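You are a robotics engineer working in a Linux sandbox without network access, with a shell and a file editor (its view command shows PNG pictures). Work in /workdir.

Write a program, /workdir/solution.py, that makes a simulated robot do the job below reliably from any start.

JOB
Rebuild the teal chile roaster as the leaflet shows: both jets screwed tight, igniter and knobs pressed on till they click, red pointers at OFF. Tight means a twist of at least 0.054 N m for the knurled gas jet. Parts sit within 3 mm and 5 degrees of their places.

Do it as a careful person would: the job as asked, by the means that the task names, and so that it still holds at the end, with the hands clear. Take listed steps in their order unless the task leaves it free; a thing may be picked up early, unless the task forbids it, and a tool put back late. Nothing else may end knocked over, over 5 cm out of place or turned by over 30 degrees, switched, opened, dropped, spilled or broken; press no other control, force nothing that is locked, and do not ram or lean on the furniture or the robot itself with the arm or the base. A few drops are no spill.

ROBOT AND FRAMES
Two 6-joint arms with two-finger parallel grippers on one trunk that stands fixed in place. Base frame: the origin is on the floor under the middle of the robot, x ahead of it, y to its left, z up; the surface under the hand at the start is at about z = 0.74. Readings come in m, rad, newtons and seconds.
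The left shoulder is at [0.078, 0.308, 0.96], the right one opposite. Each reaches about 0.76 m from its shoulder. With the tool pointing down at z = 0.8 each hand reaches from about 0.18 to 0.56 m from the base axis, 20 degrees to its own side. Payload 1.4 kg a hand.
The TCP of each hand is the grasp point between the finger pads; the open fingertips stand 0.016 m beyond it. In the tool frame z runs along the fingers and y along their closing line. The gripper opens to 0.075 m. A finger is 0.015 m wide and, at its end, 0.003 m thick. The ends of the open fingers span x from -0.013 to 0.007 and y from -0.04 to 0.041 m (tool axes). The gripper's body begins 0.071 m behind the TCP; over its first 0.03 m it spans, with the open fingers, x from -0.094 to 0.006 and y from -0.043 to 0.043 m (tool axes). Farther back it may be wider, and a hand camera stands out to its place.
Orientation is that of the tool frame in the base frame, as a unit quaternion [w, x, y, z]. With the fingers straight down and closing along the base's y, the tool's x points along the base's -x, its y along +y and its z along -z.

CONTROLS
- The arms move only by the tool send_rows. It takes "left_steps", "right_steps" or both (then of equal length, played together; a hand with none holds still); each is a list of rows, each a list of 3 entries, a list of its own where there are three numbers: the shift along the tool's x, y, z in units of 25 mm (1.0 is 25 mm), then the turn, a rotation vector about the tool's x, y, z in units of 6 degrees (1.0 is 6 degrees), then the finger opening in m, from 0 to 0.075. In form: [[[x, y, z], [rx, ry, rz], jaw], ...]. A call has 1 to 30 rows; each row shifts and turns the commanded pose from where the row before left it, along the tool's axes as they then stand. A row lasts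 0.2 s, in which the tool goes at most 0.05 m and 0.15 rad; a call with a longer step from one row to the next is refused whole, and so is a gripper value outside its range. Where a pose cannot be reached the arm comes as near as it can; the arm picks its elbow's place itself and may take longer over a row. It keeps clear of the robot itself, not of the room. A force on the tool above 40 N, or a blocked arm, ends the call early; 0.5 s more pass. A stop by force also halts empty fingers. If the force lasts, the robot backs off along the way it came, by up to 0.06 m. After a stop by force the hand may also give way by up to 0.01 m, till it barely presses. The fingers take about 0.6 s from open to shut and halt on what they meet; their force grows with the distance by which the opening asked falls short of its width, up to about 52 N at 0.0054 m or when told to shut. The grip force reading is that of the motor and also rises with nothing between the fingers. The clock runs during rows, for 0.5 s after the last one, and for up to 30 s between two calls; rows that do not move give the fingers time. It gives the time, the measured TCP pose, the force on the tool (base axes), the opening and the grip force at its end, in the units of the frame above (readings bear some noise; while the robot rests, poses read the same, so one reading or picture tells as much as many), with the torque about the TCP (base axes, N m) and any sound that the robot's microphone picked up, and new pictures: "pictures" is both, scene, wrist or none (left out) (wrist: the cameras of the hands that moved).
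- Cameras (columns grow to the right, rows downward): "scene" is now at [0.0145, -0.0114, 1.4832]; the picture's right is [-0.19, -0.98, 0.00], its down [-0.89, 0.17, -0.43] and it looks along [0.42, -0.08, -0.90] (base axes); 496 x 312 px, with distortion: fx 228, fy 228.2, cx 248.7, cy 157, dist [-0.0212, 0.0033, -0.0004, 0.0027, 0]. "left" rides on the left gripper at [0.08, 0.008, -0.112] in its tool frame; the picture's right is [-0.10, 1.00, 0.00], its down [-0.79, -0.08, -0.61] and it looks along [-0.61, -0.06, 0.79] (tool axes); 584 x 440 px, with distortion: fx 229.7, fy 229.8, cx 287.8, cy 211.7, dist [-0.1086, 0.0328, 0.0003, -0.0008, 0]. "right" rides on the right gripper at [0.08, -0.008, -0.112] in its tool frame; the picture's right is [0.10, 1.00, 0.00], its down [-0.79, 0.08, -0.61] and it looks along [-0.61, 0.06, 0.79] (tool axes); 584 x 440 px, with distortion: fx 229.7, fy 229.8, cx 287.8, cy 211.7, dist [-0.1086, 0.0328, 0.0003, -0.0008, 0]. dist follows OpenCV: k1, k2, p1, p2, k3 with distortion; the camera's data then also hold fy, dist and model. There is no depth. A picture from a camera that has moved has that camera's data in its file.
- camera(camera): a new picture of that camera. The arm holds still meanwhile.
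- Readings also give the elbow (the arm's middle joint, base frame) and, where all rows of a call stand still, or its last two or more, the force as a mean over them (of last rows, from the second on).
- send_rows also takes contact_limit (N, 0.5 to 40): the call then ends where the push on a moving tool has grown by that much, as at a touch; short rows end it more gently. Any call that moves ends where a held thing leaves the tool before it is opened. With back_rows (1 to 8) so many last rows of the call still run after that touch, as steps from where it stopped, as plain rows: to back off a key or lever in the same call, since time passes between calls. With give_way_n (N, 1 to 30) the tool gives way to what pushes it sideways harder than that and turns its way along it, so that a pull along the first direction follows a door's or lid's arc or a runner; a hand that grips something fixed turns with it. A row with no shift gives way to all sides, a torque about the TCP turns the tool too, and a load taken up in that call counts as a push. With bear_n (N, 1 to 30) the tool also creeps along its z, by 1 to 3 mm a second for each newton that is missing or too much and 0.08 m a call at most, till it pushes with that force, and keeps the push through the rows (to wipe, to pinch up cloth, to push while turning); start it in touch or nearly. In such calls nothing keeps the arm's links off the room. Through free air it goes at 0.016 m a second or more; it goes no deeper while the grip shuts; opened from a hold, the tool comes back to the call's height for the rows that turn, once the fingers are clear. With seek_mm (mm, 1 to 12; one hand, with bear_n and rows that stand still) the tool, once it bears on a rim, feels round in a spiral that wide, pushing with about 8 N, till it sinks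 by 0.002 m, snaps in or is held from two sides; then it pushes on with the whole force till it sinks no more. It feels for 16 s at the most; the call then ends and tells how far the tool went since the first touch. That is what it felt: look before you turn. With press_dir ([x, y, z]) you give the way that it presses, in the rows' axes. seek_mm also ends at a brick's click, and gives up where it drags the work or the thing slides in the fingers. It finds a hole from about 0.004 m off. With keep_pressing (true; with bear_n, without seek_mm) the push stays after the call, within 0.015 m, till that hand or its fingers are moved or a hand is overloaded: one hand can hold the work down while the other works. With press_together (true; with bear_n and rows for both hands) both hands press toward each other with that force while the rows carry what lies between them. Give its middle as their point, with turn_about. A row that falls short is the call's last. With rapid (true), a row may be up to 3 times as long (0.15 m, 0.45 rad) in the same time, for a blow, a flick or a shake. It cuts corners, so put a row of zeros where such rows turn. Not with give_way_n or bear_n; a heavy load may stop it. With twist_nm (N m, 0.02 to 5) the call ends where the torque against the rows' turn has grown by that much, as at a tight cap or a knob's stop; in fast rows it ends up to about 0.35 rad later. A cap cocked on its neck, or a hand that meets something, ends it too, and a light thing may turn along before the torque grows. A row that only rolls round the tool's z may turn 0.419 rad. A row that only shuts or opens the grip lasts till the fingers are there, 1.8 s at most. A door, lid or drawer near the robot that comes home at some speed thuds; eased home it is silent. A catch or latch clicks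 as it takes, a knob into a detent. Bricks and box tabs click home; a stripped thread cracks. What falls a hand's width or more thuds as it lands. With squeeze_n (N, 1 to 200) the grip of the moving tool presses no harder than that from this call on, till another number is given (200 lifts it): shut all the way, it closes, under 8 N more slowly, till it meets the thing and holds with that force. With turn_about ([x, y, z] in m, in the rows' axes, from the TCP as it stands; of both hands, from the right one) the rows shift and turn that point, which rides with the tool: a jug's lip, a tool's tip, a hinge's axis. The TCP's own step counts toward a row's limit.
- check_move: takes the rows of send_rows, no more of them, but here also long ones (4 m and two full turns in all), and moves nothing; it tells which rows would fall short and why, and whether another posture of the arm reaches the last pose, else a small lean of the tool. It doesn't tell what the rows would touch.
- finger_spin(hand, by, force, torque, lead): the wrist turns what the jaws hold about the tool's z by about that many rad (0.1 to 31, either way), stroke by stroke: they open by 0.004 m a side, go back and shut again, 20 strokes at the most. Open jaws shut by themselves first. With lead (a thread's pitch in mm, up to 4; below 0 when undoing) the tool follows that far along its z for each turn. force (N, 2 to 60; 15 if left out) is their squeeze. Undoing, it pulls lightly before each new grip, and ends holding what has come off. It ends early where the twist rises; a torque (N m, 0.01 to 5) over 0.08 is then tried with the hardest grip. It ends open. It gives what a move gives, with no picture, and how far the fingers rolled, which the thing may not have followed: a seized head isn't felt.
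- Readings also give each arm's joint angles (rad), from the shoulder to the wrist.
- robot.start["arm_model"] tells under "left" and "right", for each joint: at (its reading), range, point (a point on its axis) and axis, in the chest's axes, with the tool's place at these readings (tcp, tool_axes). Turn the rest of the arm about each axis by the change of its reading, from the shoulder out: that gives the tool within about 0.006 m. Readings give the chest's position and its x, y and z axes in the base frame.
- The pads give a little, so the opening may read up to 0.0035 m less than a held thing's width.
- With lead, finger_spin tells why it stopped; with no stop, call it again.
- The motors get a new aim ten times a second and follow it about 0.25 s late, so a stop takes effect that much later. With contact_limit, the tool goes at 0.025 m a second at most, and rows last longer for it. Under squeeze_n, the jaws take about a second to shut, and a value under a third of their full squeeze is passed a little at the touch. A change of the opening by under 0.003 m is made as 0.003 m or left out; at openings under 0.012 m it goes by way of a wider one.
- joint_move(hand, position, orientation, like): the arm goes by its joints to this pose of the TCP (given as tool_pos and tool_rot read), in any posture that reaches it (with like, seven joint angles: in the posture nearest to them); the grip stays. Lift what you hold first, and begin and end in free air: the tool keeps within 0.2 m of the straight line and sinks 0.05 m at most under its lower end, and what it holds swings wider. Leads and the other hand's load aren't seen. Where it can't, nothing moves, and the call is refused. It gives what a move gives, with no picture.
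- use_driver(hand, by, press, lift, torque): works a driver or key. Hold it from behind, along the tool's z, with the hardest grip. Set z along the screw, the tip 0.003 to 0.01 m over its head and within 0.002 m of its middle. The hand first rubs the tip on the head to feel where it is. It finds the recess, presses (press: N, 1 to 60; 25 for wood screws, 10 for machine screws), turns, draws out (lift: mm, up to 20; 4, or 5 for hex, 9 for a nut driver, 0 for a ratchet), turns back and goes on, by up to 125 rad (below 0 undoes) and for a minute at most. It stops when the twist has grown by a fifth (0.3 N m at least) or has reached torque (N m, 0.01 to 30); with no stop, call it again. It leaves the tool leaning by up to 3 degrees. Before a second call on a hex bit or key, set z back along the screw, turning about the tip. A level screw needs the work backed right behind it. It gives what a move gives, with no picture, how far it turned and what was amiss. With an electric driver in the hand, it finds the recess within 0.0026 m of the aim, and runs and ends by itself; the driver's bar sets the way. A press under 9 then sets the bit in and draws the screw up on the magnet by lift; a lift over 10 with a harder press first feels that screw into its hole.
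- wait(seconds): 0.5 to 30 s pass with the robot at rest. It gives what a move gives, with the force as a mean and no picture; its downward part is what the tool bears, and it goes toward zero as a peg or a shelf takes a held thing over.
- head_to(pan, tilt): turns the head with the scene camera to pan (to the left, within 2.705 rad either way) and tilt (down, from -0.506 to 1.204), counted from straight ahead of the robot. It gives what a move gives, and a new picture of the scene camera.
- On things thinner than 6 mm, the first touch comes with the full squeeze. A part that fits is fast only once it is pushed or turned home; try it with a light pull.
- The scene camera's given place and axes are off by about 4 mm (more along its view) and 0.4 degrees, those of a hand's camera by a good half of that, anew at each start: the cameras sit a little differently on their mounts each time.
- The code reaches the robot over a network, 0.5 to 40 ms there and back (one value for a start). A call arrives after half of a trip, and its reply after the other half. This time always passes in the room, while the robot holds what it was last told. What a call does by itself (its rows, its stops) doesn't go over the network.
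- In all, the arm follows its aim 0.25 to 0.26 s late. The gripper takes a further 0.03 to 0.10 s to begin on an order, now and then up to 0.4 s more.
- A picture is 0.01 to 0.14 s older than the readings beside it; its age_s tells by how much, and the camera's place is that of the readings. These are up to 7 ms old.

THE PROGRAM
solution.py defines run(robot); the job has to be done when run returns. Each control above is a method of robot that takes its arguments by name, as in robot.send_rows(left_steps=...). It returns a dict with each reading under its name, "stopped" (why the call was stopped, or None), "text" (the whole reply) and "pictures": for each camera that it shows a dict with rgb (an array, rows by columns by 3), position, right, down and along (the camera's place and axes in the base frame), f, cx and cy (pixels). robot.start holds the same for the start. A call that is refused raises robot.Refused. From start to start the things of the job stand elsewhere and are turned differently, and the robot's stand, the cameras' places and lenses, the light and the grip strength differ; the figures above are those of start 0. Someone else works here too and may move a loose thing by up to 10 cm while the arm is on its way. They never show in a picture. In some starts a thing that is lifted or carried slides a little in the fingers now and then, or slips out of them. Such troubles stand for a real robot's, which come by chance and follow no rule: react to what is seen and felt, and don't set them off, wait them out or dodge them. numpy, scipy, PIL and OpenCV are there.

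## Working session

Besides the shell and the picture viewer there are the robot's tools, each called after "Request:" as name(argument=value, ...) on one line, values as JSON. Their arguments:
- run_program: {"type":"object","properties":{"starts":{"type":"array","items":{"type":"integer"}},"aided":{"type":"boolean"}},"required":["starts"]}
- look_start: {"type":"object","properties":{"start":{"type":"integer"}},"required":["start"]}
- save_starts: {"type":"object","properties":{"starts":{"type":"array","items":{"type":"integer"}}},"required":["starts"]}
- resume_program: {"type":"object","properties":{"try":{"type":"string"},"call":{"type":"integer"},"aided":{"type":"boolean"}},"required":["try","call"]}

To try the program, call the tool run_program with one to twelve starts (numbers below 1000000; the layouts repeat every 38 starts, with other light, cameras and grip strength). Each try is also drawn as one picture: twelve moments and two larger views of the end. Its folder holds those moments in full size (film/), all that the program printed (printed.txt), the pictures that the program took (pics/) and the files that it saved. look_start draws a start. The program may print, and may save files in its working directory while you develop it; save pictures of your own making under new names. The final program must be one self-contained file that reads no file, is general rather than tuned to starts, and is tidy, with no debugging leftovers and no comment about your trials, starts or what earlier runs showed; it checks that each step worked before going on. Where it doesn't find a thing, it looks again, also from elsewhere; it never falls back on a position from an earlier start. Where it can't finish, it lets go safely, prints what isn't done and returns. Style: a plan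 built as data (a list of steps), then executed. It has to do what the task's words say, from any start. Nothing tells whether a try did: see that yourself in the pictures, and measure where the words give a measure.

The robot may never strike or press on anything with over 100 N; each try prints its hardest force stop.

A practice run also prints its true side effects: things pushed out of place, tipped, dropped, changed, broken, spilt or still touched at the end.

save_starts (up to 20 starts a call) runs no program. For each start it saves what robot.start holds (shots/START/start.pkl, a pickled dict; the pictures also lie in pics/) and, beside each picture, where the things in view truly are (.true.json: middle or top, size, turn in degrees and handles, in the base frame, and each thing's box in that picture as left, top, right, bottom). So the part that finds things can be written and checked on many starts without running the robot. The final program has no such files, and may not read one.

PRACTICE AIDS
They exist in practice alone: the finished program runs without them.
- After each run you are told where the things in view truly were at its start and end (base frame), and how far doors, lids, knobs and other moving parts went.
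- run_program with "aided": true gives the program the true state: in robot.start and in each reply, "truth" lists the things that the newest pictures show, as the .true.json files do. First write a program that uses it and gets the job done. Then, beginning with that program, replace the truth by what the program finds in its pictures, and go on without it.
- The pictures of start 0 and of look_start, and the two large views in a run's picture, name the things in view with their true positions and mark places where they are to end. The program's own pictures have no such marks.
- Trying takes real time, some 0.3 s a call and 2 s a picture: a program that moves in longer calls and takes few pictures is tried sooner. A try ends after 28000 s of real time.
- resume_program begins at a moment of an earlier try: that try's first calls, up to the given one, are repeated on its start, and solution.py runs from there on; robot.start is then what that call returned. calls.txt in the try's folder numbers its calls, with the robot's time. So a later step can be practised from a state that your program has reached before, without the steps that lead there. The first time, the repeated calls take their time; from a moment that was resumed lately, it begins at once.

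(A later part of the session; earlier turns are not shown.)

```bash
cd /workdir && awk -F'[# ]' '$2>=409 && $2<=700' runs/052_start27/log.txt | grep -v "sight board\|sight stand" | cut -c1-230 | head -150
```

```text
#409 t714 ===== seat_part press in the igniter real 805 cpu 23
#413 t723 sight roaster s0.31 n237 (2.1 0.8 -1.7 | -0.5 0.5 -0.2) 5.72 | err (-4.0 1.0 0.0 | 0.0 0.0 -0.5)
#419 t734 sight roaster s0.88 n68 (-0.4 1.1 -0.7 | -0.5 0.4 -0.1) 3.06 | err (-3.8 1.0 0.0 | 0.0 0.0 -0.5)
#419 t734 study igniter (483.8 -183.3 745.9 | yaw 45.9 tilt 89.9) 1.72 | err [-9.  -6.8 -0.1] tilt 90
#419 t734 route 71.77 right (483.8 -183.3 745.9 | yaw 45.9 tilt 89.9) (501.5 -165.0 758.1 | yaw 45.8 tilt 4.9)
#422 t746 sight roaster s0.50 n142 (-0.4 0.4 -0.8 | -0.1 -0.0 0.2) 0.86 | err (-4.0 1.1 0.0 | 0.0 0.0 -0.5)
#422 t746 again igniter (484.8 -182.0 745.9 | yaw 45.7 tilt 90.0) s0.81 n51 | err [-8.  -5.6 -0.1] tilt 90
#424 t750 reached (0.5 0.1 0.0 | -0.0 0.2 0.1)
#425 t751 gripped 10.50 10.60 (1.2 -0.0 1.1 | 0.0 -0.2 0.1)
#426 t752 station 49.82 False (300.0 -339.0 746.0 | yaw 90.0 tilt 90.0)
#429 t763 load igniter (297.3 -338.0 766.0 | yaw 90.0 tilt 89.7) s0.49 n64 (1.4 0.0 0.5 | -0.0 -0.0 -0.2) | err [ -2.8 -10.    0.1] tilt 91
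#431 t768 poised (-0.3 -0.0 12.5 | 0.0 -0.2 0.1) [0. 0.] w10.5 bend 2.17
#435 t776 lowered (0.2 1.2 -0.2 | 0.2 0.1 -0.1) -0.20 w10.5 bend 2.17
#438 t780 route 23.73 right (300.7 -337.9 746.0 | yaw 89.9 tilt 90.0) (300.7 -311.4 757.3 | yaw 89.9 tilt 30.0)
#441 t785 again igniter (298.0 -336.9 746.0 | yaw 89.7 tilt 90.0) s0.40 n58 | err [-4.  -8.9  0. ] tilt 90
#445 t794 reached (0.4 -0.3 0.1 | -0.1 -0.1 -0.1)
#446 t795 gripped 10.90 10.60 (0.5 0.4 -0.3 | -0.1 -0.1 -0.0)
#447 t796 station 19.18 True (274.8 45.4 802.0 | yaw 88.6 tilt 0.0)
#450 t802 sight roaster s0.23 n343 (1.8 1.7 -0.7 | 0.4 0.4 0.0) 5.20 | err (-3.8 1.0 0.0 | 0.0 0.0 -0.4)
#450 t802 load igniter (253.0 47.5 825.5 | yaw 88.5 tilt 0.6) s0.03 n42 (-1.4 -0.0 -0.4 | 0.0 -0.0 -0.0) | err [-3.1  0.5 -4.5] rel [ 0.7 -1.1 -4.5] true [-97.8   2.7  30. ] tilt 179
#452 t806 sight roaster s0.23 n335 (2.5 1.3 -0.6 | 0.3 0.3 -0.1) 6.01 | err (-3.8 1.0 0.0 | 0.0 0.0 -0.4)
#452 t806 TROUBLE the roaster is not where it was
#457 t812 sight roaster s0.68 n341 (1.0 1.0 0.2 | 0.7 0.3 0.2) 5.14 | err (-3.8 1.0 0.0 | 0.0 0.0 -0.4)
#457 t812 station 19.18 True (275.0 45.3 802.0 | yaw 88.6 tilt 0.0)
#460 t818 sight roaster s0.23 n342 (1.6 1.7 -1.5 | -0.3 0.4 -0.0) 4.35 | err (-3.6 0.9 0.0 | 0.0 0.0 -0.4)
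#460 t818 load igniter (253.0 46.9 823.5 | yaw 88.5 tilt 0.6) s0.04 n44 (-0.1 -0.0 -0.0 | 0.0 -0.0 -0.0) | err [-3.1  0.7 -7.5] rel [ 0.5 -0.8 -7.5] true [-97.7   1.7  31. ] tilt 179
#462 t822 sight roaster s0.25 n338 (2.5 1.5 -0.6 | 0.5 0.5 0.0) 8.45 | err (-3.6 0.9 0.0 | 0.0 0.0 -0.4)
#465 t829 poised (0.2 0.0 12.6 | 0.1 -0.0 0.1) [0. 0.] w10.9 bend 2.17
#469 t838 lowered (-0.3 0.2 -0.6 | -0.2 0.1 0.1) -0.57 w10.9 bend 2.18
#475 t847 sight roaster s0.75 n390 (0.9 0.2 -0.2 | 0.4 0.1 0.1) 2.39 | err (-3.6 0.9 0.0 | 0.0 0.0 -0.4)
#475 t847 inspect igniter (272.2 43.6 800.9 | yaw 88.8 tilt 1.1) s0.36 n39 | err [-14.1  17.5   6.9] rel [-10.9  16.1   6.9] true [-67.4 -17.8  -6. ] tilt 61
#478 t852 sight roaster s0.63 n292 (1.1 0.1 -0.3 | 0.5 0.4 -0.1) 4.62 | err (-3.5 0.8 0.0 | 0.0 0.0 -0.3)
#478 t852 inspect igniter (272.1 45.3 800.2 | yaw 88.8 tilt 0.6) s0.30 n45 | err [-13.8  19.2   6.2] rel [-10.8  17.8   6.2] true [-67.4 -17.8  -6. ] tilt 61
#481 t857 sight roaster s0.73 n376 (0.8 1.6 0.8 | 0.5 0.1 -0.3) 4.61 | err (-3.4 0.7 0.0 | 0.0 0.0 -0.3)
#481 t857 inspect igniter (277.1 40.8 803.3 | yaw 88.7 tilt 2.9) s0.44 n47 | err [-8.8 14.   9.3] rel [-5.7 12.6  9.3] true [-67.4 -17.8  -6. ] tilt 61
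#484 t860 sight roaster s0.76 n346 (0.1 -0.9 -0.5 | 0.0 0.2 -0.1) 1.35 | err (-3.3 0.8 0.0 | 0.0 0.0 -0.4)
#484 t860 inspect igniter (276.9 40.8 804.0 | yaw 88.8 tilt 4.0) s0.50 n44 | err [-9.5 13.8 10. ] rel [-6.4 12.5 10. ] true [-67.4 -17.8  -6. ] tilt 61
#484 t860 confirm [ 1.7 -4.2  2. ] 3.98 0.14
#484 t860 verdict False False [  7.7 -17.8  -8. ] 61
#484 t860 TROUBLE the igniter does not sit right
#486 t863 route 0.60 left (276.9 40.8 804.0 | yaw 88.8 tilt 4.0) (274.8 38.2 833.9 | yaw -71.6 tilt 4.0)
#490 t876 sight roaster s0.68 n279 (1.0 0.6 0.8 | 0.3 -0.1 -0.1) 1.40 | err (-3.3 0.7 0.0 | 0.0 0.0 -0.4)
#490 t876 again igniter (283.7 48.1 805.2 | yaw 89.0 tilt 10.6) s0.58 n45 | err [-1.2 19.4 10.9] rel [ 1.6 18.2 10.9] true [-67.4 -17.8  -6. ] tilt 61
#495 t888 reached (-1.5 0.6 -1.5 | -0.1 0.5 -0.2)
#496 t889 gripped 0.00 10.60 (-1.4 0.8 -1.5 | -0.1 0.5 -0.1)
#496 t889 TROUBLE the fingers did not close on the part
#502 t895 sight roaster s0.68 n350 (0.3 -0.2 -0.3 | -0.1 -0.2 0.1) 0.90 | err (-3.1 0.8 0.0 | 0.0 0.0 -0.4)
#502 t895 stock igniter (273.0 40.9 802.0 | yaw -1.4 tilt 0.0) s0.39 n34 0.53 | err [47.  43.9 12. ] rel [49.4 43.4 12. ] true [-126.9  -47.8  -10. ] tilt 90
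#502 t895 stock igniter (441.3 -193.5 753.1 | yaw -0.2 tilt 0.7) s0.34 n21 0.40 | err [ 215.4 -190.5  -36.9] rel [ 223.6 -186.7  -36.9] true [-126.9  -47.8  -10. ] tilt 90
#502 t895 stock igniter (227.3 -16.7 805.0 | yaw 118.7 tilt 90.0) s0.63 n50 1.43 | err [-6.4  0.3 -1. ] rel [-2.8 -1.4 -1. ] true [-126.9  -47.8  -10. ] tilt 90
#502 t895 stock igniter (212.0 18.2 805.0 | yaw -71.6 tilt 90.0) s0.51 n51 0.30 | err [-8.9  6.  -1. ] rel [-5.5  4.2 -1. ] true [-126.9  -47.8  -10. ] tilt 90
#502 t895 stock igniter (204.7 13.5 805.0 | yaw -46.6 tilt 90.0) s0.41 n49 0.21 | err [-10.3   4.8  -1. ] rel [-6.9  3.  -1. ] true [-126.9  -47.8  -10. ] tilt 90
#502 t895 stock igniter (360.9 34.5 799.3 | yaw 0.0 tilt 0.1) s0.60 n35 1.03 | err [134.9  37.5   9.3] rel [137.5  39.2   9.3] true [-126.9  -47.8  -10. ] tilt 90
#506 t909 sight roaster s0.73 n363 (0.7 1.4 -0.8 | 0.4 0.5 0.0) 4.09 | err (-3.2 0.8 0.0 | 0.0 0.0 -0.4)
#509 t914 sight roaster s0.79 n367 (1.7 -0.3 -0.1 | 0.3 -0.1 0.0) 3.52 | err (-3.1 0.9 0.0 | 0.0 0.0 -0.4)
#512 t917 sight roaster s0.74 n416 (1.0 0.9 0.9 | 0.3 -0.1 -0.1) 2.54 | err (-2.9 0.8 0.0 | 0.0 0.0 -0.4)
#512 t917 study igniter (228.7 -16.2 805.0 | yaw 116.1 tilt 90.0) 1.83 | err [-4.3  1.2 -1. ] rel [-1.2 -0.6 -1. ] true [-126.9  -47.8  -10. ] tilt 90
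#512 t917 route 48.74 left (228.7 -16.2 805.0 | yaw 116.1 tilt 90.0) (224.9 -0.7 816.7 | yaw -142.5 tilt 0.0)
#516 t934 sight roaster s0.91 n226 (0.5 1.9 1.1 | -0.5 -0.3 0.1) 4.39 | err (-2.8 0.9 0.0 | 0.0 0.0 -0.4)
#516 t934 again igniter (228.3 -15.7 805.0 | yaw 114.9 tilt 90.0) s0.70 n65 | err [-4.5  1.8 -1. ] rel [-1.4 -0.3 -1. ] true [-126.9  -47.8  -10. ] tilt 90
#519 t940 reached (-0.2 0.1 1.0 | 0.1 0.0 0.0)
#520 t942 gripped 4.80 31.50 (-0.6 3.0 0.6 | 0.8 -0.1 -0.3)
#520 t942 TROUBLE the fingers did not close on the part
#527 t954 sight roaster s0.74 n365 (-0.3 -1.0 -0.1 | -0.1 0.1 0.1) 0.99 | err (-2.7 1.2 0.0 | 0.0 0.0 -0.4)
#527 t954 stock igniter (227.4 9.4 805.0 | yaw -169.4 tilt 90.0) s0.71 n48 1.66 | err [-5.4  0.5 -1. ] rel [-2.4 -1.7 -1. ] true [-136.  -39.  -10.] tilt 90
#527 t954 stock igniter (200.4 6.1 798.9 | yaw -0.3 tilt 14.1) s0.83 n34 0.76 | err [-15.8  -3.7   8.4] rel [-12.7  -6.1   8.4] true [-136.  -39.  -10.] tilt 90
#527 t954 stock igniter (200.5 6.0 799.3 | yaw 0.3 tilt 14.0) s0.83 n34 0.75 | err [-15.9  -3.8   8.8] rel [-12.9  -6.2   8.8] true [-136.  -39.  -10.] tilt 90
#527 t954 stock igniter (192.4 2.2 805.5 | yaw 12.7 tilt 77.8) s0.70 n50 0.63 | err [-9.5  0.2 -3.9] rel [-6.5 -2.  -3.9] true [-136.  -39.  -10.] tilt 90
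#527 t954 stock igniter (190.9 2.2 805.0 | yaw 11.7 tilt 90.0) s0.58 n54 0.49 | err [-10.4  -0.6  -1. ] rel [-7.4 -2.9 -1. ] true [-136.  -39.  -10.] tilt 90
#527 t954 stock igniter (222.3 20.9 805.0 | yaw -141.0 tilt 90.0) s0.37 n46 0.37 | err [-7.1  4.8 -1. ] rel [-4.3  2.6 -1. ] true [-136.  -39.  -10.] tilt 90
#527 t954 stock igniter (269.9 40.8 799.2 | yaw -0.0 tilt 7.3) s0.58 n31 1.14 | err [51.6 33.2  9.1] rel [53.7 32.4  9.1] true [-136.  -39.  -10.] tilt 90
#531 t965 sight roaster s0.90 n357 (0.6 -1.1 -0.1 | -0.4 -0.1 -0.2) 1.85 | err (-2.6 1.2 0.0 | 0.0 0.0 -0.4)
#534 t970 sight roaster s0.78 n284 (0.2 0.5 -0.5 | -0.2 0.5 0.0) 2.61 | err (-2.6 1.2 0.0 | 0.0 0.0 -0.4)
#537 t974 sight roaster s0.90 n414 (-0.2 -0.6 0.9 | -0.6 -0.3 -0.1) 2.98 | err (-2.4 1.3 0.0 | 0.0 0.0 -0.4)
#537 t974 study igniter (229.4 10.6 805.0 | yaw -168.0 tilt 90.0) 1.75 | err [-3.3  1.3 -1.1] rel [-0.6 -1.  -1.1] true [-136.  -39.  -10.] tilt 90
#537 t974 route 65.42 left (229.4 10.6 805.0 | yaw -168.0 tilt 90.0) (214.8 4.0 816.6 | yaw 80.3 tilt 0.0)
#540 t986 sight roaster s0.82 n312 (0.5 0.1 0.4 | -0.4 0.0 0.1) 1.69 | err (-2.4 1.3 0.0 | 0.0 0.0 -0.4)
#540 t986 again igniter (229.4 10.3 805.0 | yaw -168.0 tilt 90.0) s0.71 n65 | err [-3.2  1.  -1. ] rel [-0.6 -1.3 -1. ] true [-136.  -39.  -10.] tilt 90
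#543 t992 reached (-0.5 -0.3 1.5 | -0.1 -0.2 0.0)
#544 t994 gripped 5.90 31.50 (-9.8 1.8 2.1 | 0.4 2.1 -0.0)
#544 t994 TROUBLE the fingers did not close on the part
#550 t1000 sight roaster s0.87 n355 (0.8 2.4 -0.4 | 0.1 0.2 0.1) 7.10 | err (-2.3 1.3 0.0 | 0.0 0.0 -0.4)
#550 t1000 stock igniter (270.6 49.0 802.3 | yaw -1.4 tilt 5.0) s0.69 n35 1.12 | err [68.8 32.2 12.3] rel [70.4 31.3 12.3] true [-152.2  -27.3  -10. ] tilt 90
#550 t1000 stock igniter (188.9 32.2 799.4 | yaw -0.0 tilt 6.3) s0.69 n36 1.43 | err [-10.5  14.9   9.3] rel [-8.5 12.1  9.3] true [-152.2  -27.3  -10. ] tilt 90
#550 t1000 stock igniter (188.9 32.1 799.4 | yaw 0.0 tilt 6.3) s0.69 n36 0.43 | err [-10.5  14.8   9.3] rel [-8.5 12.1  9.3] true [-152.2  -27.3  -10. ] tilt 90
#550 t1000 stock igniter (188.9 32.2 799.4 | yaw -0.1 tilt 6.3) s0.69 n36 0.43 | err [-10.5  14.9   9.3] rel [-8.5 12.1  9.3] true [-152.2  -27.3  -10. ] tilt 90
#550 t1000 stock igniter (203.2 5.0 805.0 | yaw 116.8 tilt 90.0) s0.56 n50 0.54 | err [-5.   1.3 -1. ] rel [-2.6 -1.4 -1. ] true [-152.2  -27.3  -10. ] tilt 90
#550 t1000 stock igniter (184.0 38.4 805.1 | yaw -56.8 tilt 90.0) s0.36 n60 0.84 | err [-8.3  7.  -0.9] rel [-6.1  4.3 -0.9] true [-152.2  -27.3  -10. ] tilt 90
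#550 t1000 stock igniter (186.3 39.3 805.0 | yaw -63.3 tilt 90.0) s0.33 n60 0.85 | err [-7.5  7.  -1. ] rel [-5.3  4.3 -1. ] true [-152.2  -27.3  -10. ] tilt 90
#553 t1008 sight roaster s0.93 n373 (2.1 0.2 0.2 | -0.3 -0.0 0.1) 4.23 | err (-2.1 1.6 0.0 | 0.0 0.0 -0.4)
#556 t1012 sight roaster s0.88 n341 (0.8 0.3 -0.9 | -0.2 0.4 0.2) 3.54 | err (-1.8 1.6 0.0 | 0.0 0.0 -0.4)
#559 t1016 sight roaster s0.84 n365 (-0.5 -1.0 0.5 | -0.3 -0.1 0.0) 1.32 | err (-1.7 1.7 0.0 | 0.0 0.0 -0.4)
#559 t1016 study igniter (204.6 4.2 805.1 | yaw 117.4 tilt 90.0) 1.31 | err [-3.8  0.5 -0.9] rel [-1.8 -2.2 -0.9] true [-152.2  -27.3  -10. ] tilt 90
#559 t1016 route 70.24 left (204.6 4.2 805.1 | yaw 117.4 tilt 90.0) (202.3 21.1 816.7 | yaw 26.9 tilt 10.0)
#562 t1027 sight roaster s0.87 n161 (0.2 0.3 0.7 | -0.0 -0.2 0.0) 0.34 | err (-1.7 1.6 0.0 | 0.0 0.0 -0.4)
#562 t1027 again igniter (203.5 6.1 805.0 | yaw 116.0 tilt 90.0) s0.67 n65 | err [-4.5  2.5 -1. ] rel [-2.7 -0.2 -1. ] true [-152.2  -27.3  -10. ] tilt 90
#567 t1037 reached (0.2 -0.8 1.9 | -0.3 -0.1 0.1)
#568 t1038 gripped 31.10 31.50 (-0.1 -0.7 1.8 | -0.2 -0.1 0.1)
#569 t1040 station 49.85 False (290.5 243.5 746.0 | yaw 45.0 tilt 90.0)
#572 t1050 sight roaster s0.73 n217 (-0.8 -1.1 -0.5 | 0.3 -0.1 -0.1) 1.51 | err (-1.7 1.6 0.0 | 0.0 0.0 -0.4)
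#572 t1050 load igniter (287.5 245.5 763.2 | yaw 45.0 tilt 89.9) s0.41 n64 (1.1 0.4 0.2 | -0.1 0.0 0.3) | err [-1.4  3.3 -2.8] tilt 90
#576 t1059 poised (0.1 1.0 11.3 | 0.1 -0.0 0.2) [0. 0.] w31.1 bend 2.12
#580 t1068 lowered (-2.1 0.4 -1.5 | 0.2 0.3 -0.2) -1.52 w31.1 bend 2.13
#583 t1071 route 23.73 left (288.3 243.8 746.2 | yaw 45.2 tilt 90.0) (301.8 266.7 757.6 | yaw 58.4 tilt 30.0)
#586 t1078 again igniter (285.8 244.9 745.0 | yaw 47.5 tilt 73.4) s0.89 n51 | err [-4.2  3.5  3.6] tilt 90
#586 t1078 TROUBLE the igniter is not where it was
#586 t1078 TROUBLE GIVEN UP Trouble('the igniter is not where it was')
#586 t1078 ===== stand_back real 1219 cpu 83
#587 t1081 ===== seat_part set the burner body over the jets real 1221 cpu 83
#587 t1081 route 15.00 left (647.0 273.8 746.0 | yaw -0.8 tilt 0.0) (640.1 273.9 788.4 | yaw -0.8 tilt 40.0)
#590 t1087 again burner body (646.0 273.0 745.4 | yaw -0.1 tilt 0.5) s0.99 n205 | err [-1.2  2.  -0.2] tilt 0 dyaw -0.1
#593 t1093 reached (-0.2 -0.4 -0.1 | 0.1 -0.2 0.2)
#594 t1094 gripped 29.00 28.60 (-0.3 -0.1 0.7 | 0.2 -0.2 0.2)
#595 t1096 station 9.03 True (352.0 44.1 800.0 | yaw -1.4 tilt 0.0)
#598 t1102 sight roaster s0.81 n137 (-0.8 -0.8 0.8 | -0.3 -0.1 0.1) 2.45 | err (-1.7 1.4 0.0 | 0.0 0.0 -0.4)
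#598 t1102 load burner body (353.3 43.2 827.6 | yaw -1.8 tilt 0.6) s0.59 n289 (0.5 -0.2 -0.1 | 0.5 -0.5 0.0) | err [-2.9  1.4  0.1] rel [-1.1  0.1  0.1] true [ 2.3 -0.6 27.5] tilt 0 dyaw -0.8
#600 t1107 poised (-0.3 -0.3 20.5 | -0.1 -0.0 0.3) [0. 0.] w29.0 bend 1.87
#605 t1119 lowered (-0.9 0.0 -0.6 | -0.1 0.1 -0.1) -0.57 w29.0 bend 1.91
#611 t1126 sight roaster s0.91 n218 (-1.0 0.6 -1.5 | 0.1 0.1 0.2) 4.04 | err (-1.8 1.3 0.0 | 0.0 0.0 -0.4)
#611 t1126 inspect burner body (352.1 44.2 800.6 | yaw -0.7 tilt 0.8) s0.83 n187 | err [-1.7  2.4  0.1] rel [0.4 1.  0.1] true [ 0.3 -0.6  0.5] tilt 0 dyaw 0.3
#614 t1131 sight roaster s0.94 n240 (-1.0 0.0 -0.9 | -0.1 0.2 0.0) 1.49 | err (-2.1 1.5 0.0 | 0.0 0.0 -0.4)
#614 t1131 inspect burner body (352.1 42.9 799.3 | yaw -1.9 tilt 0.2) s0.75 n194 | err [-2.   0.9 -1.2] rel [ 0.2 -0.5 -1.2] true [ 0.3 -0.6  0.5] tilt 0 dyaw -0.9
#614 t1131 confirm [ 0.6 -1.1 -0.7] 0.15 -0.55
#614 t1131 verdict True True [ 0.4 -0.6  0.5] 0
#614 t1131 ===== seat_part set on the large flame ring real 1278 cpu 85
#614 t1131 route 15.00 left (647.3 421.1 746.0 | yaw 0.1 tilt 0.0) (628.7 377.8 767.9 | yaw -14.9 tilt 40.0)
#617 t1138 again large flame ring (646.8 420.3 745.7 | yaw 0.1 tilt 0.2) s0.93 n187 | err [-0.3  3.3 -0.3] tilt 0
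#621 t1146 reached (-0.5 -0.3 0.8 | -0.1 0.1 -0.2)
#622 t1146 gripped 18.50 19.20 (-0.1 -0.1 0.7 | -0.2 -0.1 -0.2)
#623 t1148 station 8.99 True (351.4 44.0 824.0 | yaw 13.6 tilt 0.0)
#626 t1155 sight roaster s0.80 n99 (-0.8 -0.4 1.3 | -0.5 -0.0 -0.2) 5.46 | err (-2.3 1.4 0.0 | 0.0 0.0 -0.4)
#626 t1155 load large flame ring (355.5 41.0 841.2 | yaw 13.2 tilt 0.9) s0.94 n304 (-1.2 -0.9 0.6 | 0.6 -0.6 0.0) | err [-2.6  1.   1.2] rel [-0.2 -0.4  1.2] true [ 4.3 -2.5 40. ] tilt 1
#630 t1164 poised (-0.1 -0.7 10.4 | -0.0 -0.0 -0.0) [0. 0.] w18.5 bend 1.71
#634 t1173 lowered (-0.9 -0.2 -0.6 | 0.0 0.4 -0.2) -0.57 w18.5 bend 1.72
#640 t1180 sight roaster s0.90 n219 (-0.4 0.1 -1.7 | 0.1 0.1 0.2) 3.68 | err (-2.4 1.4 0.0 | 0.0 0.0 -0.4)
#640 t1180 inspect large flame ring (351.5 43.9 823.9 | yaw 13.4 tilt 0.3) s0.93 n171 | err [-2.5  1.9 -0.1] rel [ 0.   0.5 -0.1] true [ 0.3 -0.6 24. ] tilt 0
#643 t1185 sight roaster s0.94 n240 (-0.8 -0.3 -1.0 | -0.1 0.2 -0.0) 1.62 | err (-2.5 1.5 0.0 | 0.0 0.0 -0.4)
#643 t1185 inspect large flame ring (351.3 43.6 823.8 | yaw 13.4 tilt 0.3) s0.88 n207 | err [-2.7  1.6 -0.2] rel [-0.1  0.2 -0.2] true [ 0.3 -0.6 24. ] tilt 0
#643 t1185 confirm [ 0.2 -0.4 -0.2] 0.29 -0.22
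#643 t1185 verdict True True [ 0.4 -0.6  0. ] 0
#643 t1185 ===== seat_part set on the large flame cover real 1346 cpu 87
#643 t1185 route 0.00 left (498.3 419.0 746.0 | yaw 0.1 tilt 0.0) (453.3 417.4 765.0 | yaw -90.2 tilt 0.0)
#646 t1194 again large flame cover (497.7 418.6 746.2 | yaw 0.0 tilt 0.5) s0.67 n350 | err [-0.4  3.6  0.2] tilt 0
#648 t1198 reached (-0.1 0.1 -0.5 | 0.1 0.1 0.0)
#649 t1199 gripped 30.40 30.20 (1.3 -0.1 -0.2 | 0.2 -0.2 -0.2)
#650 t1200 station 0.02 True (351.1 44.1 832.0 | yaw -1.4 tilt 0.0)
#653 t1206 sight roaster s0.73 n258 (0.6 0.8 0.8 | -0.0 -0.2 0.0) 1.42 | err (-2.6 1.5 0.0 | 0.0 0.0 -0.4)
#653 t1206 load large flame cover (350.6 42.9 843.6 | yaw -2.6 tilt 9.7) s0.75 n295 (-1.6 -0.5 3.8 | 2.3 8.9 1.4) | err [-2.2  1.9  1.5] rel [0.4 0.3 1.5] true [-0.7 -2.6 42. ] tilt 10
#657 t1216 poised (-0.6 0.2 9.1 | -0.1 -0.0 -0.0) [0. 0.] w29.6 bend 1.58
#660 t1222 lowered (0.2 -1.1 -0.0 | -0.3 0.2 -0.0) -0.05 w29.6 bend 1.59
```

```bash
cd /workdir && cat tools/nv.py; cat src/52_models.py; cat src/40_vision.py
```

```text
"""nv.py run start out n1,n2.. [tagprefix] [half] : crops of fits"""
import sys; sys.path.insert(0,'/workdir/tools')
from dr import *
def model_of(tag): return next((m for m in (*KINDS,*LANDMARKS) if tag.endswith(m.name)),None)
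def view(items,out,half=45,scale=5,cols=4,plain=False):
    ims=[];lab=[]
    for n in items:
        m=model_of(n['tag']); s=reshot(n); c=carry(n['pose'],middle(m)) if isinstance(m,Kind) else n['pose'][:3,3]
        if plain: ims.append(crop(big(s,scale),s,c,half,scale)[...,::-1]); lab.append('')
        ims.append(crop(wire(s,m.shape,n['pose'],scale,step=1.5),s,c,half,scale)[...,::-1]); lab.append(f"#{n['n']} {n['tag']}")
    cv2.imwrite('/workdir/v/'+out,mont(ims,cols,1,lab))
def pickn(run,start,calls,pre=('inspect','load','again')):
    return [n for n in notes(run,start) if n['n'] in calls and n['tag'].startswith(pre)]
if __name__=='__main__':
    a=sys.argv; half=int(a[5]) if len(a)>5 else 45
    view(pickn(int(a[1]),'start'+a[2],list(map(int,a[3].split(','))),tuple(a[4].split(',')) if len(a)>4 else ('inspect','load','again')),'a.png',half,max(1,round(200/half)),plain=len(a)>6)
# ------------------------------------------------- finding things in pictures

def halo(solid, attitude=np.eye(4)):
    """Points around a solid, where its colour should have ended."""
    points = carry(attitude, solid.points(5))
    low, size = points.min(0), np.ptp(points, axis=0)
    rim = outline(shadow(points) * (1, 1, 0), size.max() / 6)
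    margin = 3 + 0.3 * size[2] + 0.05 * size[:2].min()
    return rim[:, :3] + margin * np.cross(rim[:, 3:], (0, 0, 1)) + (0, 0, low[2] + size[2] / 2)


class Model:
    """A shape to look for. Its first solid is the one that tells most."""

    swell = 0.5    # pixels

    def __init__(self, name, shape):
        self.name, self.shape = name, shape
        self.cores = {}
        for colour in dict.fromkeys(solid.colour for solid in shape):
            points = np.vstack([solid.core() for solid in shape if solid.colour == colour])
            self.cores[colour] = np.random.default_rng(0).permutation(points)[:60]

    def measure(self, shot, pose, reach):
        """Points on the outline, and how far and how clearly the picture shows it beside them."""
        eye, own, others = carry(inv(pose), shot.eye), [(self.shape, pose)], shot.others(self.shape)
        step = 2.5 * norm(eye) / shot.focal[0]
        edges = carry_edges(pose, np.vstack([solid.edges(eye, step) for solid in self.shape]))
        edges = edges[shot.sees(edges[:, :3], self.shape, pose, slack=0.2)]
        if len(edges) < 6:
            raise Unseen(f"the {self.name} is out of view")
        pixels, normals = edge_normals(shot, edges)
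        left, right = (cast(own, shot.eye, shot.rays(pixels + k * normals))[1] for k in (1, -1))
        outward, inside = normals * np.where(left < right, -1, 1)[:, None], np.minimum(left, right)
        behind = cast(own + others, shot.eye, shot.rays(pixels + 2 * outward))[1]
        keep = (left != right) & ~((inside == BLACK) & np.isin(behind, (BLACK, FINGER)))
        if keep.sum() < 6:
            raise Unseen(f"the {self.name} is hidden")
        edges, pixels, outward, inside, behind = (a[keep] for a in (edges, pixels, outward, inside, behind))
        profile = edge_profiles(shot, shot.bands, pixels, outward, reach)
        rise = profile[:, 5:-1] - profile[:, 1:-5]
        response = np.where(behind < inside, 1, -1)[:, None] * rise[np.arange(len(edges)), :,
                                                                     np.minimum(inside, behind)]
        return edges[:, :3], pixels, outward, *best_peaks(response + 0.3 * abs(rise[..., BLACK]), reach)

    def likeness(self, shot, attitude, places=np.zeros((1, 3))):
        """How well the colours in a picture suit this attitude at each of many places."""
        def share(colour, points):
            like, seen = shot.likeness_at(colour, places[:, None] + points)
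            return like.sum(1) / np.maximum(seen.sum(1), 0.6 * len(points))

        first, *others = (share(colour, carry(attitude, points))
                          for colour, points in self.cores.items())
        return first + 0.3 * sum(others) - share(self.shape[0].colour, halo(self.shape[0], attitude))

    def guesses(self, shot, attitudes, places, count):
        """The likeliest poses among these attitudes at these places."""
        colour, poses, scores = self.shape[0].colour, [], []
        for attitude in attitudes:
            probes = places[:, None] + carry(attitude, self.cores[colour][:8])
            likely = places[shot.likeness_at(colour, probes)[0].mean(1) > 0.25]
            if len(likely):
                scores.append(self.likeness(shot, attitude, likely))
                poses.append(attitude + np.pad(likely[..., None], ((0, 0), (0, 1), (3, 0))))
        if not poses:
            return []
        scores, poses = np.concatenate(scores), np.concatenate(poses)
        apart = 4 + 0.15 * np.ptp(self.cores[colour], axis=0).max()
        return [poses[k] for k in best_apart(poses[:, :3, 3], scores, apart, count) if scores[k] > 0.4]


class Landmark(Model):
    """A wooden thing that lies on the table and helps to calibrate the arms."""

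    level = TABLE

    def candidates(self, shot, guess, reach, step, turns, count):
        places = grid(guess[:2, 3], reach, step).reshape(-1, 3) + (0, 0, TABLE)
        return self.guesses(shot, [at(0, 0, 0, yaw_of(guess) + a) for a in turns], places, count)


BOARD_TOP = 6.0
BOARD = Landmark("board", [box(WOOD, (-150, 150), (-137.5, 137.5), (0, BOARD_TOP))])
STAND = Landmark("stand", [box(WOOD, (-42.5, 42.5), (-135, 135), (0, 22))])
# Other people's things lie to the left of the board: low ones first, then tall ones.
KEEP_OUT = [box(WOOD, (-190, 250), (141, 400), (0, 45)), box(WOOD, (-190, 250), (177, 400), (0, 195))]


# ------------------------------------------------------------------ vision

# Colours of solids. Where two meet, the edge is told by the first of them.
RED, BRASS, WHITE, BLACK, METAL, TEAL, WOOD, FINGER, NOTHING = range(9)
TABLE_GREEN = np.array([106, 128, 110], np.float32)


def ramp(x, low, high):
    return np.clip((x - low) / (high - low), 0, 1)


def camera_pose(picture):
    T = frame(1000 * np.array(picture["position"]))
    axes = np.transpose([picture["right"], picture["down"], picture["along"]])
    T[:3, :3] = Rotation.from_matrix(axes).as_matrix()
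    return T


class Shot:
    """A picture, its camera's pose, and the known bodies that may hide things in it."""

    def __init__(self, picture, pose, bodies=()):
        self.rgb, self.pose, self.bodies = picture["rgb"], pose, list(bodies)
        self.focal = np.array([picture["f"], picture.get("fy", picture["f"])])
        self.centre = np.array([picture["cx"], picture["cy"]])
        self.dist = np.array(picture.get("dist", np.zeros(5)), float)
        self.bands, self.likeness = colour_maps(self.rgb)
        self.landmarks = []    # those that were made out in it

    @property
    def eye(self):
        return self.pose[:3, 3]

    def project(self, points):
        Y = (np.asarray(points, float) - self.eye) @ self.pose[:3, :3]
        depth = np.maximum(Y[..., 2], 0.3 * norm(Y))
        x, y = Y[..., 0] / depth, Y[..., 1] / depth
        r2 = x * x + y * y
        k1, k2, p1, p2, k3 = self.dist
        gain = 1 + r2 * (k1 + r2 * (k2 + r2 * k3))
        u = x * gain + 2 * p1 * x * y + p2 * (r2 + 2 * x * x)
        v = y * gain + 2 * p2 * x * y + p1 * (r2 + 2 * y * y)
        return np.stack([u, v], -1) * self.focal + self.centre

    def rays(self, pixels):
        flat = ((np.asarray(pixels, float) - self.centre) / self.focal).reshape(-1, 1, 2)
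        flat = cv2.undistortPoints(flat, np.eye(3), self.dist)[:, 0]
        rays = np.c_[flat, np.ones(len(flat))] @ self.pose[:3, :3].T
        return rays / norm(rays)[:, None]

    def inside(self, pixels, border=3):
        size = np.array(self.rgb.shape[1::-1])
        return ((pixels >= border) & (pixels < size - border)).all(-1)

    def sample(self, image, pixels):
        """Values of an image at a two-dimensional array of pixel positions."""
        return np.concatenate([cv2.remap(image, np.float32(pixels[k:k + 30000]), None, cv2.INTER_LINEAR,
                                         borderMode=cv2.BORDER_REPLICATE)
                               for k in range(0, len(pixels), 30000)])

    def others(self, shape):
        return [body for body in self.bodies if body[0] is not shape]

    def sees(self, points, shape, pose=None, slack=1.0):
        """Which points on a shape lie in the picture, unhidden. Given its pose, it hides some itself."""
        bodies = self.others(shape) + ([] if pose is None else [(shape, pose)])
        rays = points - self.eye
        depth, _ = cast(bodies, self.eye, rays / norm(rays)[:, None])
        return self.inside(self.project(points)) & (depth > norm(rays) - slack)

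    @cached_property
    def unhidden(self):
        """An image that is 1 where the hand is out of the way."""
        pixels = np.mgrid[2:self.rgb.shape[1]:4, 2:self.rgb.shape[0]:4].T
        _, colour = cast(self.bodies[:1], self.eye, self.rays(pixels))
        free = cv2.erode(np.float32(colour != FINGER).reshape(pixels.shape[:2]), np.ones((3, 3)))
        return cv2.resize(free, self.rgb.shape[1::-1])

    def blank(self, bodies):
        """Take the colours of known bodies out, so that nothing else is found in them."""
        for shape, pose in bodies:
            for solid in shape:
                rim = cv2.convexHull(np.int32(self.project(carry(pose, solid.points(10))).round()))
                cv2.fillConvexPoly(self.likeness[solid.colour], rim, 0)
                cv2.polylines(self.likeness[solid.colour], [rim], True, 0, 4)

    def likeness_at(self, colour, points):
        """How like a colour a two-dimensional array of points looks, and which are in view."""
        pixels = self.project(points)
        seen = self.sample(self.unhidden, pixels) * self.inside(pixels)
        return self.sample(self.likeness[colour], pixels) * seen, seen


def colour_maps(rgb):
    """For each colour, a band in which it stands out and each pixel's likeness to it."""
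    rgb = cv2.GaussianBlur(rgb.astype(np.float32), (0, 0), 0.7)
    r, g, b = cv2.split(rgb)
    table = rgb[(g > 1.1 * r) & (g < 1.5 * r) & (g > 1.02 * b)]
    r, g, b = cv2.split(rgb * TABLE_GREEN / np.median([*table[::20], *[TABLE_GREEN] * 50], 0))
    level = (r + g + b) / 3 + 12
    red, yellow = (r - g) / level, (r + 0.5 * g - 1.5 * b) / (1.5 * level)
    teal, light, pale = (g + b - 2 * r) / (2 * level), np.log(level / 127), np.log((b + 12) / 122)
    tint = np.hypot(2 * red, yellow)
    bands = {RED: red / 2, BRASS: yellow, WHITE: pale, BLACK: -light, METAL: -tint,
             TEAL: teal, WOOD: red}
    grey = ramp(red, -0.125, -0.07) * ramp(tint, 0.42, 0.28)
    likeness = {RED: ramp(red, 0.3, 0.6), BRASS: ramp(yellow, 0.52, 0.68),
                WHITE: grey * ramp(tint, 0.33, 0.22) * ramp(light, -0.5, -0.1),
                BLACK: grey * ramp(light, -0.3, -0.6),
                METAL: grey * ramp(light, -0.9, -0.5), TEAL: ramp(teal, 0.35, 0.55),
                WOOD: ramp(red, 0.03, 0.12)}
    return np.dstack([bands[colour] for colour in range(FINGER)]), likeness


def edge_normals(shot, edges):
    """Pixel positions of edge points, and unit vectors toward the edges' left."""
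    pixels = shot.project(edges[:, :3])
    along = shot.project(edges[:, :3] + 0.1 * edges[:, 3:6]) - pixels
    along /= norm(along)[:, None] + 1e-12
    return pixels, np.c_[along[:, 1], -along[:, 0]]


def edge_profiles(shot, image, pixels, normals, reach):
    """The image across each edge point, in half pixels, smoothed along the edge."""
    steps = np.arange(-reach - 2, reach + 2.01, 0.5)
    across = pixels[:, None] + steps[:, None] * normals[:, None]
    along = 0.8 * np.c_[-normals[:, 1], normals[:, 0]][:, None]
    return sum(shot.sample(image, across + k * along) for k in (-1, 0, 1)) / 3


def best_peaks(response, reach):
    """Offset in pixels and weight of the best peak near the middle of each row."""
    steps = 0.5 * (np.arange(response.shape[1]) - (response.shape[1] - 1) / 2)
    middle = response[:, 1:-1]
    peaks = (middle >= response[:, :-2]) & (middle > response[:, 2:])
    merit = np.where(peaks, middle * np.exp(-(steps[1:-1] / reach) ** 2), 0)
    rows, best = np.arange(len(response)), merit.argmax(1) + 1
    before, peak, after = (response[rows, best + k] for k in (-1, 0, 1))
    found = merit.max(1) > 0
    offset = steps[best] + 0.25 * (before - after) / np.minimum(before - 2 * peak + after, -1e-9)
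    return np.where(found, offset, 0), np.where(found, ramp(peak, 0, 0.15) ** 2, 0)


@dataclass
class Fit:
    pose: np.ndarray
    score: float           # the share of the model's edges that were found in place
    count: int             # how many of its edge points were in view
    information: np.ndarray


def fit_edges(shot, model, guess, spread, reaches, start=None):
    """Move a model from a guess, or from another start, until its edges lie on the picture's.

    spread is the covariance of the guess, and reaches are the distances in
    pixels over which edges are looked for, round by round. Blur may swell or
    shrink the whole outline a little, which is fitted along with the pose."""
    pose, prior = guess if start is None else start, block_diag(inv(spread), model.swell ** -2)
    for reach in reaches:
        try:
            points, pixels, normals, offset, weight = model.measure(shot, pose, reach)
        except Unseen:
            return Fit(guess, 0.0, 0, 0 * spread)
        shifts = np.stack([((shot.project(points + 0.1 * e) - pixels) * normals).sum(1) / 0.1
                           for e in np.eye(3)], 1)
        J = np.c_[shifts, np.cross(points - pose[:3, 3], shifts), np.ones(len(points))]
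        step, pull = np.zeros(7), prior @ np.r_[twist(pose, guess), 0]
        for k in range(6):
            scale = max(0.6, 0.6 * reach * 0.7 ** k)
            robust = weight / (1 + ((offset - J @ step) / scale) ** 2) ** 2
            information = J.T @ (J * robust[:, None])
            step = np.linalg.solve(information + prior, J.T @ (robust * offset) - pull)
        pose = nudge(pose, step[:6])
    score = weight[abs(offset - J @ step) < 1].sum() / max(20, len(weight))
    information -= np.outer(information[6], information[6]) / (information + prior)[6, 6]
    return Fit(pose, score, len(weight), information[:6, :6])


def spread(shift, height, tilt, turn):
    """Covariance of a pose from its deviations in mm and degrees."""
    return np.diag(np.r_[shift, shift, height, np.radians([tilt, tilt, turn])] ** 2)


def grid(centre, reach, step):
    """Points at height zero, in rows along x and columns along y."""
    xs, ys = (np.arange(-r, r + 1e-6, s) for r, s in np.broadcast(np.broadcast_to(reach, 2), step))
    return np.dstack(np.meshgrid(centre[0] + xs, centre[1] + ys, 0.0, indexing="ij"))


def best_apart(places, scores, apart, count):
    """Indices of the best scores whose places lie apart from each other."""
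    scores, chosen = scores.copy(), []
    while len(chosen) < count and scores.max(initial=-np.inf) > -np.inf:
        chosen.append(scores.argmax())
        scores[norm(places - places[chosen[-1]]) < apart] = -np.inf
    return chosen
```

```bash
cd /workdir && grep -h "study" runs/052_*/log.txt | cut -c1-200; grep -c . runs/052_*/log.txt | head -3; python tools/nv.py 052 27 419,422,441,450 study,again,load 45 1
```

```text
#385 t642 study igniter (496.4 -263.9 745.9 | yaw 78.7 tilt 90.0) 1.44 | err [-0.5 -1.2 -0.1] tilt 90
#259 t435 study gas jet (447.5 -234.6 761.6 | yaw -0.0 tilt 0.0) 1.52 | err [-2.7  0.4 -0.4] tilt 0
#409 t683 study igniter (377.9 -243.9 745.9 | yaw 55.4 tilt 90.0) 1.55 | err [-2.1 -1.7 -0. ] tilt 90
#431 t733 study igniter (350.8 -220.1 746.0 | yaw 44.7 tilt 90.0) 1.81 | err [-2.9 -0.8  0. ] tilt 90
#253 t433 study gas jet (489.8 -151.8 761.9 | yaw -0.1 tilt 0.0) 1.67 | err [-5.4 -1.8 -0.1] tilt 0
#367 t611 study igniter (450.3 -380.4 745.8 | yaw 142.5 tilt 90.0) 1.88 | err [ 2.6  0.3 -0.2] tilt 90
#116 t203 study gas jet (428.8 -280.7 761.8 | yaw -0.1 tilt 0.0) 1.45 | err [-0.4 -1.7 -0.2] tilt 0
#125 t221 study gas jet (475.1 -281.9 762.0 | yaw 0.1 tilt 0.1) 1.47 | err [ 0.  -1.9  0. ] tilt 0
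#394 t667 study igniter (406.9 -294.4 745.8 | yaw -116.4 tilt 90.0) 1.84 | err [-0.2 -1.7 -0.2] tilt 90
#417 t719 study igniter (361.9 -275.2 745.8 | yaw -126.7 tilt 89.9) 1.71 | err [-0.6 -2.  -0.2] tilt 90
#419 t734 study igniter (483.8 -183.3 745.9 | yaw 45.9 tilt 89.9) 1.72 | err [-9.  -6.8 -0.1] tilt 90
#512 t917 study igniter (228.7 -16.2 805.0 | yaw 116.1 tilt 90.0) 1.83 | err [-4.3  1.2 -1. ] rel [-1.2 -0.6 -1. ] true [-126.9  -47.8  -10. ] tilt 90
#537 t974 study igniter (229.4 10.6 805.0 | yaw -168.0 tilt 90.0) 1.75 | err [-3.3  1.3 -1.1] rel [-0.6 -1.  -1.1] true [-136.  -39.  -10.] tilt 90
#559 t1016 study igniter (204.6 4.2 805.1 | yaw 117.4 tilt 90.0) 1.31 | err [-3.8  0.5 -0.9] rel [-1.8 -2.2 -0.9] true [-152.2  -27.3  -10. ] tilt 90
#117 t204 study gas jet (459.6 -135.1 769.3 | yaw -2.9 tilt 90.0) 1.47 | err [-0.4 -0.5 -0.5] tilt 0
#329 t573 study gas jet (353.4 66.0 799.3 | yaw -0.2 tilt 0.0) 1.41 | err [-3.7  1.   0.3] rel [-1.5 -2.7  0.3] true [ 6.3  8.1 -1. ] tilt 90
#456 t805 study gas jet (370.7 62.6 806.3 | yaw -161.7 tilt 90.0) 1.65 | err [-2.9  4.1 -0.6] rel [-0.6 -0.3 -0.6] true [14.3 -1.8 -1. ] tilt 90
#492 t881 study igniter (494.2 -181.8 746.0 | yaw -84.1 tilt 90.0) 1.23 | err [-1.1  1.3 -0. ] tilt 90
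#262 t440 study gas jet (445.6 -202.8 761.8 | yaw 0.0 tilt 0.0) 1.68 | err [-2.6 -0.8 -0.2] tilt 0
runs/052_start10/log.txt:630
runs/052_start11/log.txt:805
runs/052_start19/log.txt:644
```

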